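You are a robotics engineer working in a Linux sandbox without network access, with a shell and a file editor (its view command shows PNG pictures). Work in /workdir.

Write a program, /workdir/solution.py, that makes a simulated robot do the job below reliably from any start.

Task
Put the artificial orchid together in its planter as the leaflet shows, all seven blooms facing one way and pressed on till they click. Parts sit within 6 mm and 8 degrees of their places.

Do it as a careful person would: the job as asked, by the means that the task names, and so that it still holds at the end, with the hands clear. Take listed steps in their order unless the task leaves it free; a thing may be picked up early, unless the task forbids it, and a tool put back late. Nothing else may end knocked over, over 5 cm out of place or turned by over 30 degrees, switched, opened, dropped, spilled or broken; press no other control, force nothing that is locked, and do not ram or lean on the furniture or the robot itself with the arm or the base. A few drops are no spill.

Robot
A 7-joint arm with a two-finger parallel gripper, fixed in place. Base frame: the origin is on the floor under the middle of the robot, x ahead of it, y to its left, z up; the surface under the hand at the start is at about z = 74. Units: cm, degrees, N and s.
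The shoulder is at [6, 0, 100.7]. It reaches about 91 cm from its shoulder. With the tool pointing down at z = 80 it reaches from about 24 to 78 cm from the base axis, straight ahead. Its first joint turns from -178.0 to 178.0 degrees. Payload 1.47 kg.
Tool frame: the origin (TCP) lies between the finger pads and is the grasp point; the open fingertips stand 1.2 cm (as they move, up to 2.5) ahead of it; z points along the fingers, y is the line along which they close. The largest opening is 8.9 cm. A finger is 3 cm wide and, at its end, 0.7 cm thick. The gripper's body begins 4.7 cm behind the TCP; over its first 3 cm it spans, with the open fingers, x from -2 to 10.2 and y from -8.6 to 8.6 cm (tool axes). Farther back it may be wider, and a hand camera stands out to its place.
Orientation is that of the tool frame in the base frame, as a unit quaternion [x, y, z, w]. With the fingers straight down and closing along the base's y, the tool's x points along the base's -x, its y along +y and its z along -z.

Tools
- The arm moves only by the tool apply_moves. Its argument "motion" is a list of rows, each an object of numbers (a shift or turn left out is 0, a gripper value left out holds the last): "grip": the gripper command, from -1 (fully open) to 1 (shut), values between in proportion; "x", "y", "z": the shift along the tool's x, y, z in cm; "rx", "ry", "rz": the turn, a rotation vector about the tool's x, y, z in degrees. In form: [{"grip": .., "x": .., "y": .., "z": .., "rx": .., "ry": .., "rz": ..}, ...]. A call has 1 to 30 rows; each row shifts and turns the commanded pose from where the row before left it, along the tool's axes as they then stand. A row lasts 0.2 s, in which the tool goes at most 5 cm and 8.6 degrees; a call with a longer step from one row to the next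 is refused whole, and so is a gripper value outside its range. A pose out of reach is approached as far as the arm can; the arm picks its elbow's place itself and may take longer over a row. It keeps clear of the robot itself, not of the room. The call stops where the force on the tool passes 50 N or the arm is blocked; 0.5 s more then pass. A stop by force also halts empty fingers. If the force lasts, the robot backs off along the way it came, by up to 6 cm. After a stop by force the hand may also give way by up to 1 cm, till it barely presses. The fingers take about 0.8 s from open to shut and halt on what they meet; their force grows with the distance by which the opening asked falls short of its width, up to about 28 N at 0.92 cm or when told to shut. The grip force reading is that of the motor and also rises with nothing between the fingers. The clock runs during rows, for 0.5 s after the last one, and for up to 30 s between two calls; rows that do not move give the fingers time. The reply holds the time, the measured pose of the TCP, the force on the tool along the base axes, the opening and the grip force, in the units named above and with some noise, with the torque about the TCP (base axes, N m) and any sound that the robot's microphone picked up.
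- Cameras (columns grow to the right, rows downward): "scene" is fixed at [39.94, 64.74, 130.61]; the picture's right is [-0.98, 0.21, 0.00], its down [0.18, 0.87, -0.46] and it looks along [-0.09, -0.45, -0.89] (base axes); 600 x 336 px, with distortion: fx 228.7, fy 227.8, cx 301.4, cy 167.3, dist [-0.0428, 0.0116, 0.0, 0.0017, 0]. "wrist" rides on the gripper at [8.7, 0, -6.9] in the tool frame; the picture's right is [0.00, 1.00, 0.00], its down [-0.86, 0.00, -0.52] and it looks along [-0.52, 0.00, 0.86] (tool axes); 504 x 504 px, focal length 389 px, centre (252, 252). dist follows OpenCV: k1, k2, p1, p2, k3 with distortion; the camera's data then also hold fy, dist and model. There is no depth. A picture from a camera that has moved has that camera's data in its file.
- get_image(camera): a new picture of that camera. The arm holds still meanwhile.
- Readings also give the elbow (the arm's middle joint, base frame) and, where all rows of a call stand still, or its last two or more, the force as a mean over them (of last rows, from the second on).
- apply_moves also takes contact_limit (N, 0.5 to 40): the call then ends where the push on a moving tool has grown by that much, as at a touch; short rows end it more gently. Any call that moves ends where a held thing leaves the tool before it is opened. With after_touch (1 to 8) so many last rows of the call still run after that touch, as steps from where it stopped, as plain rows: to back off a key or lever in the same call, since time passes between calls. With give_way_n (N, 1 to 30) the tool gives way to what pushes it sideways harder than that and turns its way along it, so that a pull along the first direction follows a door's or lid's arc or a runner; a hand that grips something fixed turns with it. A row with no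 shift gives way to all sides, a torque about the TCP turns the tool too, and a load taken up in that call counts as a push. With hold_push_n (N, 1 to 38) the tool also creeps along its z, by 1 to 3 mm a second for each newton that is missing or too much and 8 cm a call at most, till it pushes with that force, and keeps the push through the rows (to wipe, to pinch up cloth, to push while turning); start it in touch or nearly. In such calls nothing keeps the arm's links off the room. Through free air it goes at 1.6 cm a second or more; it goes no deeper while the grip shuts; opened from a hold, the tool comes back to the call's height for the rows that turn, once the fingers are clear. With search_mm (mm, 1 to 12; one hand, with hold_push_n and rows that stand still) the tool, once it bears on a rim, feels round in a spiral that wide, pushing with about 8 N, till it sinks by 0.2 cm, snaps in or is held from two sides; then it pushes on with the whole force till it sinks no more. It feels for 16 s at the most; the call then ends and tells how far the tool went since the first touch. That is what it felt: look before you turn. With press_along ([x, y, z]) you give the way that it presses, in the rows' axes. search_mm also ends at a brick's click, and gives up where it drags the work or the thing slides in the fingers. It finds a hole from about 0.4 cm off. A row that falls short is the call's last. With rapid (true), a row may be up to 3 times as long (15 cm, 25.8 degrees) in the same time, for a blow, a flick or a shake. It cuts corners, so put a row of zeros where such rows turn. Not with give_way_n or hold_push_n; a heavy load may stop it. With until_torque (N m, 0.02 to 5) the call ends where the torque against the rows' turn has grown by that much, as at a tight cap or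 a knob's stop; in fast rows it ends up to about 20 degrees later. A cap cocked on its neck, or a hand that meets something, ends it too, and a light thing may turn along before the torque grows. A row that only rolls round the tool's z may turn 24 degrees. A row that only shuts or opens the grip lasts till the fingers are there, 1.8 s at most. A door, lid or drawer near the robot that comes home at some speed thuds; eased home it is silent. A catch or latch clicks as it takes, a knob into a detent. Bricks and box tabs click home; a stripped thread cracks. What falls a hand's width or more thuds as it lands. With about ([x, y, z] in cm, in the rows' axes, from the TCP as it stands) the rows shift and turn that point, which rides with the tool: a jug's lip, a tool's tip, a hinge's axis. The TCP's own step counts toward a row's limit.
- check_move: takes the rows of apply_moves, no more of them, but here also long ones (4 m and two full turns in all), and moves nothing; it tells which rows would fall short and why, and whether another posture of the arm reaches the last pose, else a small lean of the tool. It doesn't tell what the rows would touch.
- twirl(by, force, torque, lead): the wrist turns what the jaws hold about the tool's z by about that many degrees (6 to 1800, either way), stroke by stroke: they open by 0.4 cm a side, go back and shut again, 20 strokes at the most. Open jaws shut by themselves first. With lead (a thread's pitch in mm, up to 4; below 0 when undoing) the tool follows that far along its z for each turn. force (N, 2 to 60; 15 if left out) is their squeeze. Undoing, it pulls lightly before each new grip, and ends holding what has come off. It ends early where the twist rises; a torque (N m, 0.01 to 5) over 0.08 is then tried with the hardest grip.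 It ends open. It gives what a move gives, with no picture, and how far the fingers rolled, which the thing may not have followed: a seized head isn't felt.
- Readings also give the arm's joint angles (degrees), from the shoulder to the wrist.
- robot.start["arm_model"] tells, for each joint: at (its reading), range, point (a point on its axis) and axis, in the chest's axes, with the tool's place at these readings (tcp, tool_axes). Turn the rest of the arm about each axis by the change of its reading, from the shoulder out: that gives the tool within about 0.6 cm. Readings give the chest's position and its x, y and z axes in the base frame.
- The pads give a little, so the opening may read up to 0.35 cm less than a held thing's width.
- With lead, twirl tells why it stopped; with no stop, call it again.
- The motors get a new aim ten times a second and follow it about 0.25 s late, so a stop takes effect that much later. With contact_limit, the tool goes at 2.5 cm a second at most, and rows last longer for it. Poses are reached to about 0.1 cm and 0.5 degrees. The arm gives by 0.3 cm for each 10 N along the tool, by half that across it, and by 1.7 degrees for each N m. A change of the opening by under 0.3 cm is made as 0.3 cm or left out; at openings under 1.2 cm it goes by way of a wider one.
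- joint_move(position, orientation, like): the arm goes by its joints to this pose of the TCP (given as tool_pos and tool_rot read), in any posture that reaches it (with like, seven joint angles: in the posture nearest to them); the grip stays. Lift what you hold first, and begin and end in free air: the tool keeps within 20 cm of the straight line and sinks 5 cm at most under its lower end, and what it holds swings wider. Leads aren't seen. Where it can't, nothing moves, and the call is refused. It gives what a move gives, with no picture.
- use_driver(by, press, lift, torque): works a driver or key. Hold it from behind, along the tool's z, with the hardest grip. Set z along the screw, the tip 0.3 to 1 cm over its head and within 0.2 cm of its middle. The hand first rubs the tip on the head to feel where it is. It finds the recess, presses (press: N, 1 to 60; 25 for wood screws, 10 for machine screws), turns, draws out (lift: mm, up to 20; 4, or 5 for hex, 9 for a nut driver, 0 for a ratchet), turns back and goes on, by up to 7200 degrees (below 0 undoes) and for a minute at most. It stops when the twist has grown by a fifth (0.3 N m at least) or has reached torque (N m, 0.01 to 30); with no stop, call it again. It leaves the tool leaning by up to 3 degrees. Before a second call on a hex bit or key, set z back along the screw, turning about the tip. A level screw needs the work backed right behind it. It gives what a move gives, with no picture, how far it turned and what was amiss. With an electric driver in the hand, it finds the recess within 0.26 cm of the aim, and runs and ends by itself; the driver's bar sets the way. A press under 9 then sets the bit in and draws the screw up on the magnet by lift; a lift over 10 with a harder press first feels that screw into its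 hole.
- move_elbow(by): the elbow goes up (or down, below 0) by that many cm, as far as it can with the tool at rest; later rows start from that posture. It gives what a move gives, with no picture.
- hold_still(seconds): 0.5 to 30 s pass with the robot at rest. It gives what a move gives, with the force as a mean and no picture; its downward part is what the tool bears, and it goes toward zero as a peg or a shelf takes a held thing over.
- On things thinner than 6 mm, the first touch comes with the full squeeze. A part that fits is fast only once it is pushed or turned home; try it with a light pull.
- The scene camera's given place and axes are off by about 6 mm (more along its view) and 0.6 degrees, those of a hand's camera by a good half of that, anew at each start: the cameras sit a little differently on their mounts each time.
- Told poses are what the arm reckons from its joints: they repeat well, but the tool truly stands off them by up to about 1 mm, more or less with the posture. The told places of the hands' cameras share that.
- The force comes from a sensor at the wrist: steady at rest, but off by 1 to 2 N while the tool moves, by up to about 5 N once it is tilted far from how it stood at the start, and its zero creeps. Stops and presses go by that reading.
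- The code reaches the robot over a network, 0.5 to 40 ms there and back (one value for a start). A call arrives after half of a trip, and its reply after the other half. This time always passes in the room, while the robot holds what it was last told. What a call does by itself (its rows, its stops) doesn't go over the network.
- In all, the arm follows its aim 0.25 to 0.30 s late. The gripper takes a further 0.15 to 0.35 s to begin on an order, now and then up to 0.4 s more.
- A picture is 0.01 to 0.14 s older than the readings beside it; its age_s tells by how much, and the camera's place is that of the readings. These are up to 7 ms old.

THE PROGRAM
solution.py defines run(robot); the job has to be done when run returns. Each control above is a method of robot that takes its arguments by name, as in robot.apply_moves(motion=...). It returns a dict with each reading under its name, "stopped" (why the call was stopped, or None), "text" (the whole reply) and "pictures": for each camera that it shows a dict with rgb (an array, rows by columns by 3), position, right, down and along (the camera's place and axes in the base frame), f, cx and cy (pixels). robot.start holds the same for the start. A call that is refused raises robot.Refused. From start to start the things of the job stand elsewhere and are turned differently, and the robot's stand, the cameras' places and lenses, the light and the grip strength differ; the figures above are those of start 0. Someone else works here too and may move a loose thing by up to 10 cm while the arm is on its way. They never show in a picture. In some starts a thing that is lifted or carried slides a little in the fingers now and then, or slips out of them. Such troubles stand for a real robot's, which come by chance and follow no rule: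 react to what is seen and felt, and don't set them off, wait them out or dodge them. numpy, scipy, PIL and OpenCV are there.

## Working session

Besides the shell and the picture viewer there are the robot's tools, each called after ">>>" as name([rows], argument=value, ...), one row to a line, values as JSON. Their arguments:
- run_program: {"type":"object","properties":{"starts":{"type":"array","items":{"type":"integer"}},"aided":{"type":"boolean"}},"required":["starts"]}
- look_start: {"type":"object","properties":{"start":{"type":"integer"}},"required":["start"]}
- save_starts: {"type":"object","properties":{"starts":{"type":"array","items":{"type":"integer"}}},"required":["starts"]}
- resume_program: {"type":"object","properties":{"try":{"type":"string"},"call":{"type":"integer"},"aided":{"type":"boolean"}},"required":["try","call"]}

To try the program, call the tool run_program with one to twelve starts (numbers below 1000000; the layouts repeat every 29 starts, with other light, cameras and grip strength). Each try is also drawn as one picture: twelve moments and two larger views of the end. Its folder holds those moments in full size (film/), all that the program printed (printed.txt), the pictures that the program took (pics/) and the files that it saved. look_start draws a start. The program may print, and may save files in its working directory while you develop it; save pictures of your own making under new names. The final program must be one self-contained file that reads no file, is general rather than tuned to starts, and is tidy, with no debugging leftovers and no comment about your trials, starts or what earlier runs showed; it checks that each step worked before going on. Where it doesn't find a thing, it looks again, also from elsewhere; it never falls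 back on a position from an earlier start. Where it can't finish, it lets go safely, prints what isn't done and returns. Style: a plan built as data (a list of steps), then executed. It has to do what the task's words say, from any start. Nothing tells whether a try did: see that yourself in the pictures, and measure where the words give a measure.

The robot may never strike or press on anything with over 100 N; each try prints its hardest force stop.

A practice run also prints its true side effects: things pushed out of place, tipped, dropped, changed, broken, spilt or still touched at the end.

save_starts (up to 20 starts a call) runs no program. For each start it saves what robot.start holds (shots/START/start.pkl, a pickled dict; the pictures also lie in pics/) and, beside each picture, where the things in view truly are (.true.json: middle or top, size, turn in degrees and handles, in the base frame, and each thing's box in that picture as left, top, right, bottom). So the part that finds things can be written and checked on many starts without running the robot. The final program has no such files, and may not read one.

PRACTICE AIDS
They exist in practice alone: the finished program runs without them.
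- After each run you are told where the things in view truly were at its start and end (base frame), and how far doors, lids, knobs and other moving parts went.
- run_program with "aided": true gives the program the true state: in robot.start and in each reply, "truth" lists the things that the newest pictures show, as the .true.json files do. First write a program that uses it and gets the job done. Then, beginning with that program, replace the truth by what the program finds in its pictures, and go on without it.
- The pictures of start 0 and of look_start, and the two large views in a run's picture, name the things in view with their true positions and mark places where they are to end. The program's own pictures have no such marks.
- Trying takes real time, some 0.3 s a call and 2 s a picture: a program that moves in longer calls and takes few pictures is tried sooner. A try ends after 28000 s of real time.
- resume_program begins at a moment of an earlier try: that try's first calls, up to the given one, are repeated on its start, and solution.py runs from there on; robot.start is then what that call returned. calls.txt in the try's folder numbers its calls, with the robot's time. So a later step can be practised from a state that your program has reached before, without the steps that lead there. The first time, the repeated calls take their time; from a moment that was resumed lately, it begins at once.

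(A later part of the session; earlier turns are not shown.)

```bash
cd /workdir; for f in src/r1.py src/r2.py src/r3.py src/r4.py src/r5.py tmp/v3.py tmp/v5.py tmp/g3.py tmp/g4.py tmp/sh2.py; do echo "## $f"; cat $f; done; ls tmp | head -100; ls shots | head; cat shots/*/pics/*wrist.true.json | head -c 1500
```

```text
## src/r1.py
def run(robot):
    a=Dev(robot,'/workdir/tmp/all35.pkl')
    a.move(lifted(a.tool,12),rest=0)
    moss,=a.the('moss');pl,=a.the('planter')
    a.set_hand(7.4)
    Gs=[tipgrasp(-Z,y,-1.2*Z,5.6) for y in (Y,-Y)]
    i=a.go([lifted(moss.T@G,8) for G in Gs],[-8*Z])
    v=a.snap('pre');a.refit(moss,[v],(.3,.3,.05,.1,.1,2))
    a.exact(moss.T@Gs[i],2);a.take(moss);a.move(lifted(a.tool,9),step=2)
    v=a.snap('moss held');a.inhand(v)
    Ts=[upright(*pl.place[:2],82.43,yaw_of(pl.T)+f) for f in (0,180)]
    i=a.go([lifted(T@inverse(a.G),6) for T in Ts],[-6*Z])
    v=a.snap('over');a.inhand(v);a.refit(pl,[v],(.2,.2,.05,.1,.1,1))
    T=upright(*pl.place[:2],82.43,yaw_of(pl.T)+180*i)@inverse(a.G)
    a.exact(lifted(T,3));a.move(lifted(T,-.5),step=1,contact_limit=6);a.say('seated')
    a.drop(7.4);a.move(lifted(a.tool,8));v=a.snap('moss in');a.refit(moss,[v])
    a.save('s_moss')
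    leaf=[t for t in a.the('long leaf') if t.T[2,2]>.9][0]
    G=tipgrasp(-Z,Y,[5.7,0,5.3],4.8)
    a.go(lifted(leaf.T@G,6),[-6*Z]);v=a.snap('pre');a.refit(leaf,[v])
    a.exact(leaf.T@G,2);a.take(leaf);v=a.snap('shut');a.inhand(v)
    a.move(lifted(a.tool,5),step=1);v=a.snap('lifted');a.inhand(v)
    S=[moss.T@T for T in SOCKETS['long leaf']]
    i=a.go([lifted(T@inverse(a.G),5) for T in S],[-5*Z])
    for h in (2.9,2.6):
        v=a.snap('over');a.inhand(v);a.refit(moss,[v],(.2,.2,.1,.2,.2,1))
        a.exact(lifted(moss.T@SOCKETS['long leaf'][i]@inverse(a.G),h))
    v=a.snap('over');a.inhand(v);a.refit(moss,[v],(.2,.2,.1,.2,.2,1))
    S=moss.T@SOCKETS['long leaf'][i]
    print('rel',offset(S,leaf.T).round(2));a.save('s_leafover')
    for k in range(3):
        stop=a.move(S@inverse(a.G),step=.3,contact_limit=(2,4,8)[k]);a.say('down');v=a.snap('down');a.inhand(v);print('rel',offset(S,leaf.T).round(2))
## src/r2.py
def insert(a,moss,sock,limits=(2,)):
    for h in (2.9,2.6):
        v=a.snap('over');a.inhand(v);a.refit(moss,[v],(.2,.2,.1,.2,.2,1))
        a.exact(lifted(moss.T@sock@inverse(a.G),h))
    S=moss.T@sock
    for f in limits:
        stop=a.move(lifted(S,-.1)@inverse(a.G),step=.3,contact_limit=f);a.say('down');v=a.snap('down');a.inhand(v);print('rel',offset(S,a.held.T).round(2))
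def run(robot):
    a=Dev(robot,'/workdir/runs/022_start35/s_leafover.pkl');moss,=a.the('moss');leaf=a.held
    a.drop(6.5);v=a.snap('released');a.refit(leaf,[v]);a.move(lifted(a.tool,6))
    sp,=a.the('short spike');a.set_hand(3)
    Gs=[tipgrasp(-Z,y,[.5,0,9.],.56) for y in (Y,-Y)]
    i=a.go([lifted(sp.T@G,7) for G in Gs[:1]],[-7*Z]);v=a.snap('pre');a.refit(sp,[v])
    a.exact(sp.T@Gs[i],2);v=a.snap('at');a.refit(sp,[v]);a.take(sp);v=a.snap('shut');a.inhand(v)
    a.move(lifted(a.tool,5),step=1);a.say('lifted');v=a.snap('lifted');a.inhand(v)
    i=a.go([lifted(moss.T@T@inverse(a.G),6) for T in SOCKETS['spike']],[-6*Z]);print('socket',i)
    insert(a,moss,SOCKETS['spike'][i],(2,5))
    a.drop(3);v=a.snap('released');a.refit(sp,[v]);a.move(lifted(a.tool,7));v=a.snap('up');a.refit(sp,[v])
    print('rel',offset(moss.T@SOCKETS['spike'][i],sp.T).round(2));a.save('s_spike')
    b=a.the('bloom')[0]
    G=tipgrasp(-Z,Y,[-.85,0,.6],1.4)
    a.go(lifted(b.T@G,6),[-6*Z]);v=a.snap('pre');a.refit(b,[v])
    a.exact(b.T@G,2);v=a.snap('at');a.refit(b,[v]);a.take(b);v=a.snap('shut');a.inhand(v)
    a.move(lifted(a.tool,4),step=1);a.say('lifted');v=a.snap('lifted');a.inhand(v)
    seat=shift(sp.shape.seats[0])@turn(Z,90)
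    a.go(lifted(sp.T@seat@inverse(a.G),4),[-4*Z])
    for h in (2,1.2):
        v=a.snap('over');a.inhand(v);a.refit(sp,[v],(.2,.2,.1,1,1,1))
        a.exact(lifted(sp.T@seat@inverse(a.G),h))
    v=a.snap('over');a.save('s_bloomover')
    S=sp.T@seat
    for f in (2,4,8,12):
        stop=a.move(lifted(S,-.3)@inverse(a.G),step=.2,contact_limit=f);a.say('down');v=a.snap('down');a.inhand(v);print('rel',offset(S,a.held.T).round(2))
        if 'click' in a.reading['text']: break
## src/r3.py
def run(robot):
    a=Dev(robot,'/workdir/runs/023_start35/s_bloomover.pkl');sp,=a.the('short spike')
    seat=shift(sp.shape.seats[0])@turn(Z,90)
    v=a.snap('over');a.inhand(v);a.refit(sp,[v],(.2,.2,.1,1,1,1))
    a.exact(lifted(sp.T@seat@inverse(a.G),1.1));a.say('start')
    for k in range(26):
        a.call('apply_moves',motion=[{'z':.1,'grip':1.},{'grip':1.},{'grip':1.}]);a.say('down %.2f'%offset(sp.T@seat,a.tool@a.G)[2])
        if a.force[2]>30 or 'click' in a.reading['text']: break
    v=a.snap('down');a.inhand(v)
## src/r4.py
def bloom_on(a,b,sp,k,face):
    G=tipgrasp(-Z,Y,[-.85,0,.6],1.4)
    a.go(lifted(b.T@G,6),[-6*Z]);v=a.snap('pre');a.refit(b,[v])
    a.exact(b.T@G,2);a.take(b)
    a.move(lifted(a.tool,4),step=1);v=a.snap('lifted');a.inhand(v,(.2,.05,.2,2,5,2))
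    seat=shift(sp.shape.seats[k])@turn(Z,face)
    a.go(lifted(sp.T@seat@inverse(a.G),4),[-4*Z])
    for h in (2,1.2):
        v=a.snap('over');a.inhand(v,(.2,.05,.2,2,5,2));a.refit(sp,[v],(.2,.2,.1,1,1,1))
        a.exact(lifted(sp.T@seat@inverse(a.G),h))
    a.save('s_over%d'%k)
    a.move(lifted(sp.T@seat@inverse(a.G),.2),step=.2,contact_limit=2)
    for k in range(26):
        a.call('apply_moves',motion=[{'z':.15,'grip':1.},{'grip':1.},{'grip':1.}]);a.say('down %s'%offset(sp.T@seat,a.tool@a.G)[:3].round(2))
        if a.force[2]>22 or 'heard' in a.reading['text']: break
    v=a.snap('down');a.inhand(v)
def run(robot):
    a=Dev(robot,'/workdir/runs/023_start35/s_bloomover.pkl');sp,=a.the('short spike');b=a.held
    a.move(lifted(a.tool,.3),step=.2);a.say('eased');a.drop(3);a.move(lifted(a.tool,5));v=a.snap('up');a.refit(sp,[v]);a.refit(b,[v])
    print('rel',offset(sp.T@shift(sp.shape.seats[0])@turn(Z,90),b.T).round(2))
    bloom_on(a,a.the('bloom')[1],sp,2,90)
## src/r5.py
def run(robot):
    a=Dev(robot,'/workdir/tmp/all39.pkl')
    a.move(lifted(a.tool,12),rest=0)
    pl,=a.the('planter');a.set_hand(3.2)
    side=-np.sign(np.dot(pl.T[:3,1],pl.place))
    Gs=[tipgrasp(-Z,y,[0,side*3.64,-2.2],1.5) for y in (Y,-Y)]
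    i=a.go([lifted(pl.T@G,6) for G in Gs],[-6*Z])
    v=a.snap('pre');a.refit(pl,[v],(.3,.3,.05,.1,.1,2))
    a.exact(pl.T@Gs[i],2);a.take(pl)
    for k in range(5):
        a.move(lifted(a.tool,.4),step=.3,rest=3);a.say('lift')
    v=a.snap('held');a.inhand(v,(.5,.1,.5,10,10,2))
    a.move(lifted(a.tool,-3),step=.5,contact_limit=8);a.say('down')
    d=-unit(pl.place*(1,1,0))
    for k in range(5):
        a.move(shift(2*d)@a.tool,step=.5,rest=0);a.say('drag')
    for k in range(4):
        a.move(a.tool@turn(Z,-10),step=.5,rest=0);a.say('turn')
    v=a.snap('dragged');a.inhand(v,(.5,.1,.5,10,10,2))
    a.drop(3.2);a.move(lifted(a.tool,8))
## tmp/v3.py
exec(open('/workdir/tmp/lib.py').read())
def allblocks(s):
    cam,V=views_of(rawlog(s));S=[v for v in V if v.name=='survey']
    cam.balance(S)
    pl=find_block('planter',S,[])
    calibrate(cam,[pl],S,[pl])
    th=[pl,find_block('moss',S,[pl])]
    calibrate(cam,th,S,th)
    kinds=['leaf rack','bloom rack','spike rack','leaflet']
    while kinds:
        f=[b for b in (find_block(k,S,th) for k in kinds) if b]
        if not f: break
        b=max(f,key=lambda t:t.score);th.append(b);kinds.remove(b.kind)
    return cam,V,S,th
for s in map(int,sys.argv[1:]):
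    cam,V,S,th=allblocks(s)
    pickle.dump((cam.mount,cam.gain,[(t.kind,t.T) for t in th]),open(f'tmp/blk{s}.pkl','wb'))
    print(s,[(t.kind,round(float(fit(t,S,th,(1e-3,)*6,(0.15,))[1]),2)) for t in th],flush=True)
## tmp/v5.py
exec(open('/workdir/tmp/lib.py').read())
for s in map(int,sys.argv[1:]):
    cam,V,S,th=loadblk(s);t0=time.time()
    for rack in [t for t in th if t.kind in RACKS]:
        th+=find_racked(rack,S,th)
    tried=[];log=[]
    while True:
        kinds=[k for k in ('long leaf','short leaf') if sum(t.kind==k for t in th)<2]
        spots=[p for p in stray_spots(S,'green',th) if all(length(p-q)>3 for q in tried)]
        if not kinds or not spots: break
        t=find_part(kinds,S,th,spots[0])
        if t: th.append(t)
        else: tried.append(spots[0]);log.append(spots[0][:2].round())
    pickle.dump((cam.mount,cam.gain,[(t.kind,t.T) for t in th]),open(f'tmp/all{s}.pkl','wb'))
    print(s,sum(t.kind=='bloom' for t in th),sum('spike' in t.kind for t in th)-1,[(t.kind[0],round(float(t.score),2)) for t in th if t.kind.endswith('leaf')],log,round(time.time()-t0,1),flush=True)
## tmp/g3.py
exec(open('/workdir/tmp/lib.py').read())
def scene(s):
    m,g,th=pickle.load(open(f'/workdir/tmp/all{s}.pkl','rb'));return [Thing(k,T) for k,T in th]+[Thing('room',np.eye(4))]
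q0=np.array([15,2,0,108,0,69,-130.])
def desc(tr,part):
    if tr is None: return 'NONE'
    return f"{tr.family.name[0]}{tr.cost:.0f}/{tr.short}/{angle((part.T@tr.grasp)[:3,2],-Z):.0f}/{angle((tr.goal@tr.grasp)[:3,2],-Z):.0f}"
for s in map(int,sys.argv[1:]):
    th=scene(s);t0=time.time();the=lambda k:[t for t in th if t.kind==k];out=[]
    pl,=the('planter');moss,=the('moss')
    def do(parts,goals,shorts=(0,)):
        trs=[(plan_transfer(p,goals,[t for t in th if t is not p],q0,shorts),p) for p in parts]
        tr,p=min(trs,key=lambda o:o[0].cost if o[0] else 1e9)
        out.append(desc(tr,p));g=tr.goal if tr else goals[0];p.T=g;parts.remove(p);goals[:]=[x for x in goals if x is not g];return p
    do([moss],[upright(*pl.place[:2],82.43,yaw_of(pl.T)+f) for f in (0,180)])
    for k in ('long leaf','short leaf'):
        P=the(k);goals=[moss.T@T for T in SOCKETS[k]]
        for _ in range(2): do(P,goals,(0,.4,.8,1.1))
    goals=[moss.T@T for T in SOCKETS['spike']];B=the('bloom')
    for k,face in (('short spike',90),('tall spike',-90)):
        sp=do(the(k),goals)
        for seat in sp.shape.seats:
            P=B[:1];do(P,[sp.T@shift(seat)@turn(Z,face)]);B=B[1:]
    print(s,' '.join(out),round(time.time()-t0),flush=True)
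## tmp/g4.py
exec(open('/workdir/tmp/lib.py').read())
def scene(s):
    m,g,th=pickle.load(open(f'/workdir/tmp/all{s}.pkl','rb'));return [Thing(k,T) for k,T in th]+[Thing('room',np.eye(4))]
def plan(th,S=4):
    im=np.full((150*S,110*S,3),255,'u1')
    px=lambda p:np.round(np.c_[(p[:,0]+15)*S,(90-p[:,1])*S]).astype('i4')
    for r in (30,50,70,90): cv2.circle(im,(15*S,90*S),r*S,(200,200,200),1)
    for t in sorted(th,key=lambda t:isinstance(t.shape,Part)):
        if t.kind=='room': continue
        col={'planter':(120,120,120),'moss':(0,160,120),'leaflet':(255,200,200),'bloom':(200,0,200)}.get(t.kind,(100,180,220) if 'rack' in t.kind else (0,110,0))
        for p in t.shape.pieces: cv2.fillConvexPoly(im,cv2.convexHull(px(apply(t.T,p))),col)
    return im
if __name__=='__main__':
    sheet([plan(scene(s),2) for s in range(29,58)],'tmp/a.png',8,1.05,[str(s) for s in range(29,58)])
    print([(s,round(float(length(t.place[:2])))) for s in range(29,58) for t in scene(s) if t.kind=='planter'])
## tmp/sh2.py
exec(open('/workdir/tmp/lib.py').read())
run=sorted(glob.glob('/workdir/runs/%s*'%sys.argv[1]))[-1]
L=pickle.load(open(run+'/ex.pkl','rb'))
cols=int(sys.argv[2]);sel=eval(sys.argv[3]) if len(sys.argv)>3 else range(len(L));plain=len(sys.argv)>4
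ims=[];names=[]
for i in sel:
    n,p,r,(m,g,th)=L[i];cam=Camera();cam.mount,cam.gain=m,g
    v=View(cam,p,r['tool_pos'],r['gripper_width'])
    ims.append(draw(v,[] if plain else [Thing(k,T) for k,T in th if k!='leaflet'],1 if cols>2 else 2));names.append(f'{i} {n}')
sheet(ims,'/workdir/tmp/a.png',cols,min(1.2,3.6/cols) if cols>2 else .9,names)
a.png
all29.pkl
all30.pkl
all31.pkl
all32.pkl
all33.pkl
all34.pkl
all35.pkl
all36.pkl
all37.pkl
all38.pkl
all39.pkl
all40.pkl
all41.pkl
all42.pkl
all43.pkl
all44.pkl
all45.pkl
all46.pkl
all47.pkl
all48.pkl
all49.pkl
all50.pkl
all51.pkl
all52.pkl
all53.pkl
all54.pkl
all55.pkl
all56.pkl
all57.pkl
b.png
blk29.pkl
blk30.pkl
blk31.pkl
blk32.pkl
blk33.pkl
blk34.pkl
blk35.pkl
blk36.pkl
blk37.pkl
blk38.pkl
blk39.pkl
blk40.pkl
blk41.pkl
blk42.pkl
blk43.pkl
blk44.pkl
blk45.pkl
blk46.pkl
blk47.pkl
blk48.pkl
blk49.pkl
blk50.pkl
blk51.pkl
blk52.pkl
blk53.pkl
blk54.pkl
blk55.pkl
blk56.pkl
blk57.pkl
bloom.pkl
bloom.py
c.png
cal.py
d.png
eng.py
g1.py
g2.py
g3.py
g4.py
g5.py
leaf.pkl
leaf.py
lib.py
long.png
m1.png
m2.png
m3.png
mont.py
mossfit.py
o1
o2
planter.py
s0.png
sh.py
sh2.py
sheet.py
short.png
spike.pkl
spike.py
t.py
tab.py
v1.py
v2.py
v3.py
v4.py
v5.py
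v6.py
v7.py
v8.py
0
1
10
11
12
13
14
15
16
17
{"time_s": 0.0, "things": [{"name": "stone planter", "centre": [36.8, 47.9, 77.5], "size": [20.0, 8.8, 7.0], "yaw": -55.0, "tilt": 0, "foot_top_z": [74.0, 81.0], "box": [313, 0, 504, 204]}, {"name": "moss block", "centre": [27.6, 41.7, 76.0], "size": [17.0, 5.6, 4.0], "yaw": -45.0, "tilt": 0, "foot_top_z": [74.0, 78.0], "box": [293, 0, 369, 39]}, {"name": "long leaf", "centre": [19.9, 76.7, 75.3], "size": [13.3, 5.0, 8.7], "yaw": -176.0, "tilt": 75, "foot_top_z": [71.6, 79.0]}, {"name": "long leaf", "centre": [37.0, 71.6, 75.3], "size": [13.3, 5.0, 8.7], "yaw": -9.0, "tilt": 75, "foot_top_z": [71.6, 79.0]}, {"name": "short leaf", "centre": [16.7, 42.8, 75.2], "size": [9.3, 4.2, 8.6], "yaw": -24.0, "tilt": 78, "foot_top_z": [72.3, 78.2]}, {"name": "short leaf", "centre": [1.7, 69.0, 75.2], "size": [9.3, 4.2, 8.6], "yaw": -111.0, "tilt": 78, "foot_top_z": [72.3, 78.2]}, {"name": "short flower spike", "centre": [61.4, 37.7, 82.7], "size": [17.1, 1.4, 16.8], "yaw": -45.0, "tilt": 2, "foot_top_z": [74.0, 91.4], "box": [241, 340, 395, 490]}, {"name": "tall flower spike", "centre": [65.2, 41.9, 86.7], "size": [19.2, 1.4, 24.6], "yaw": -45.0, "tilt": 2, "foot_top_z": [74.1, 99.4], "box": [376, 320, 395, 354]}, {"name": "orchid bloom", "centre": [51.9, 37.8, 78.5], "size": [4.8, 1.8, 4.4], "yaw": -47.0, "tilt": 4, "foot_top_z": [76.2, 80.7], "box": [285, 227, 330, 267]}, {"name": "orchid bloom", "centre": [56.5, 32.8, 78.5], "size": [4.8, 1.8, 4.4], "yaw": -47.0, "tilt": 4, "foot_top_
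```

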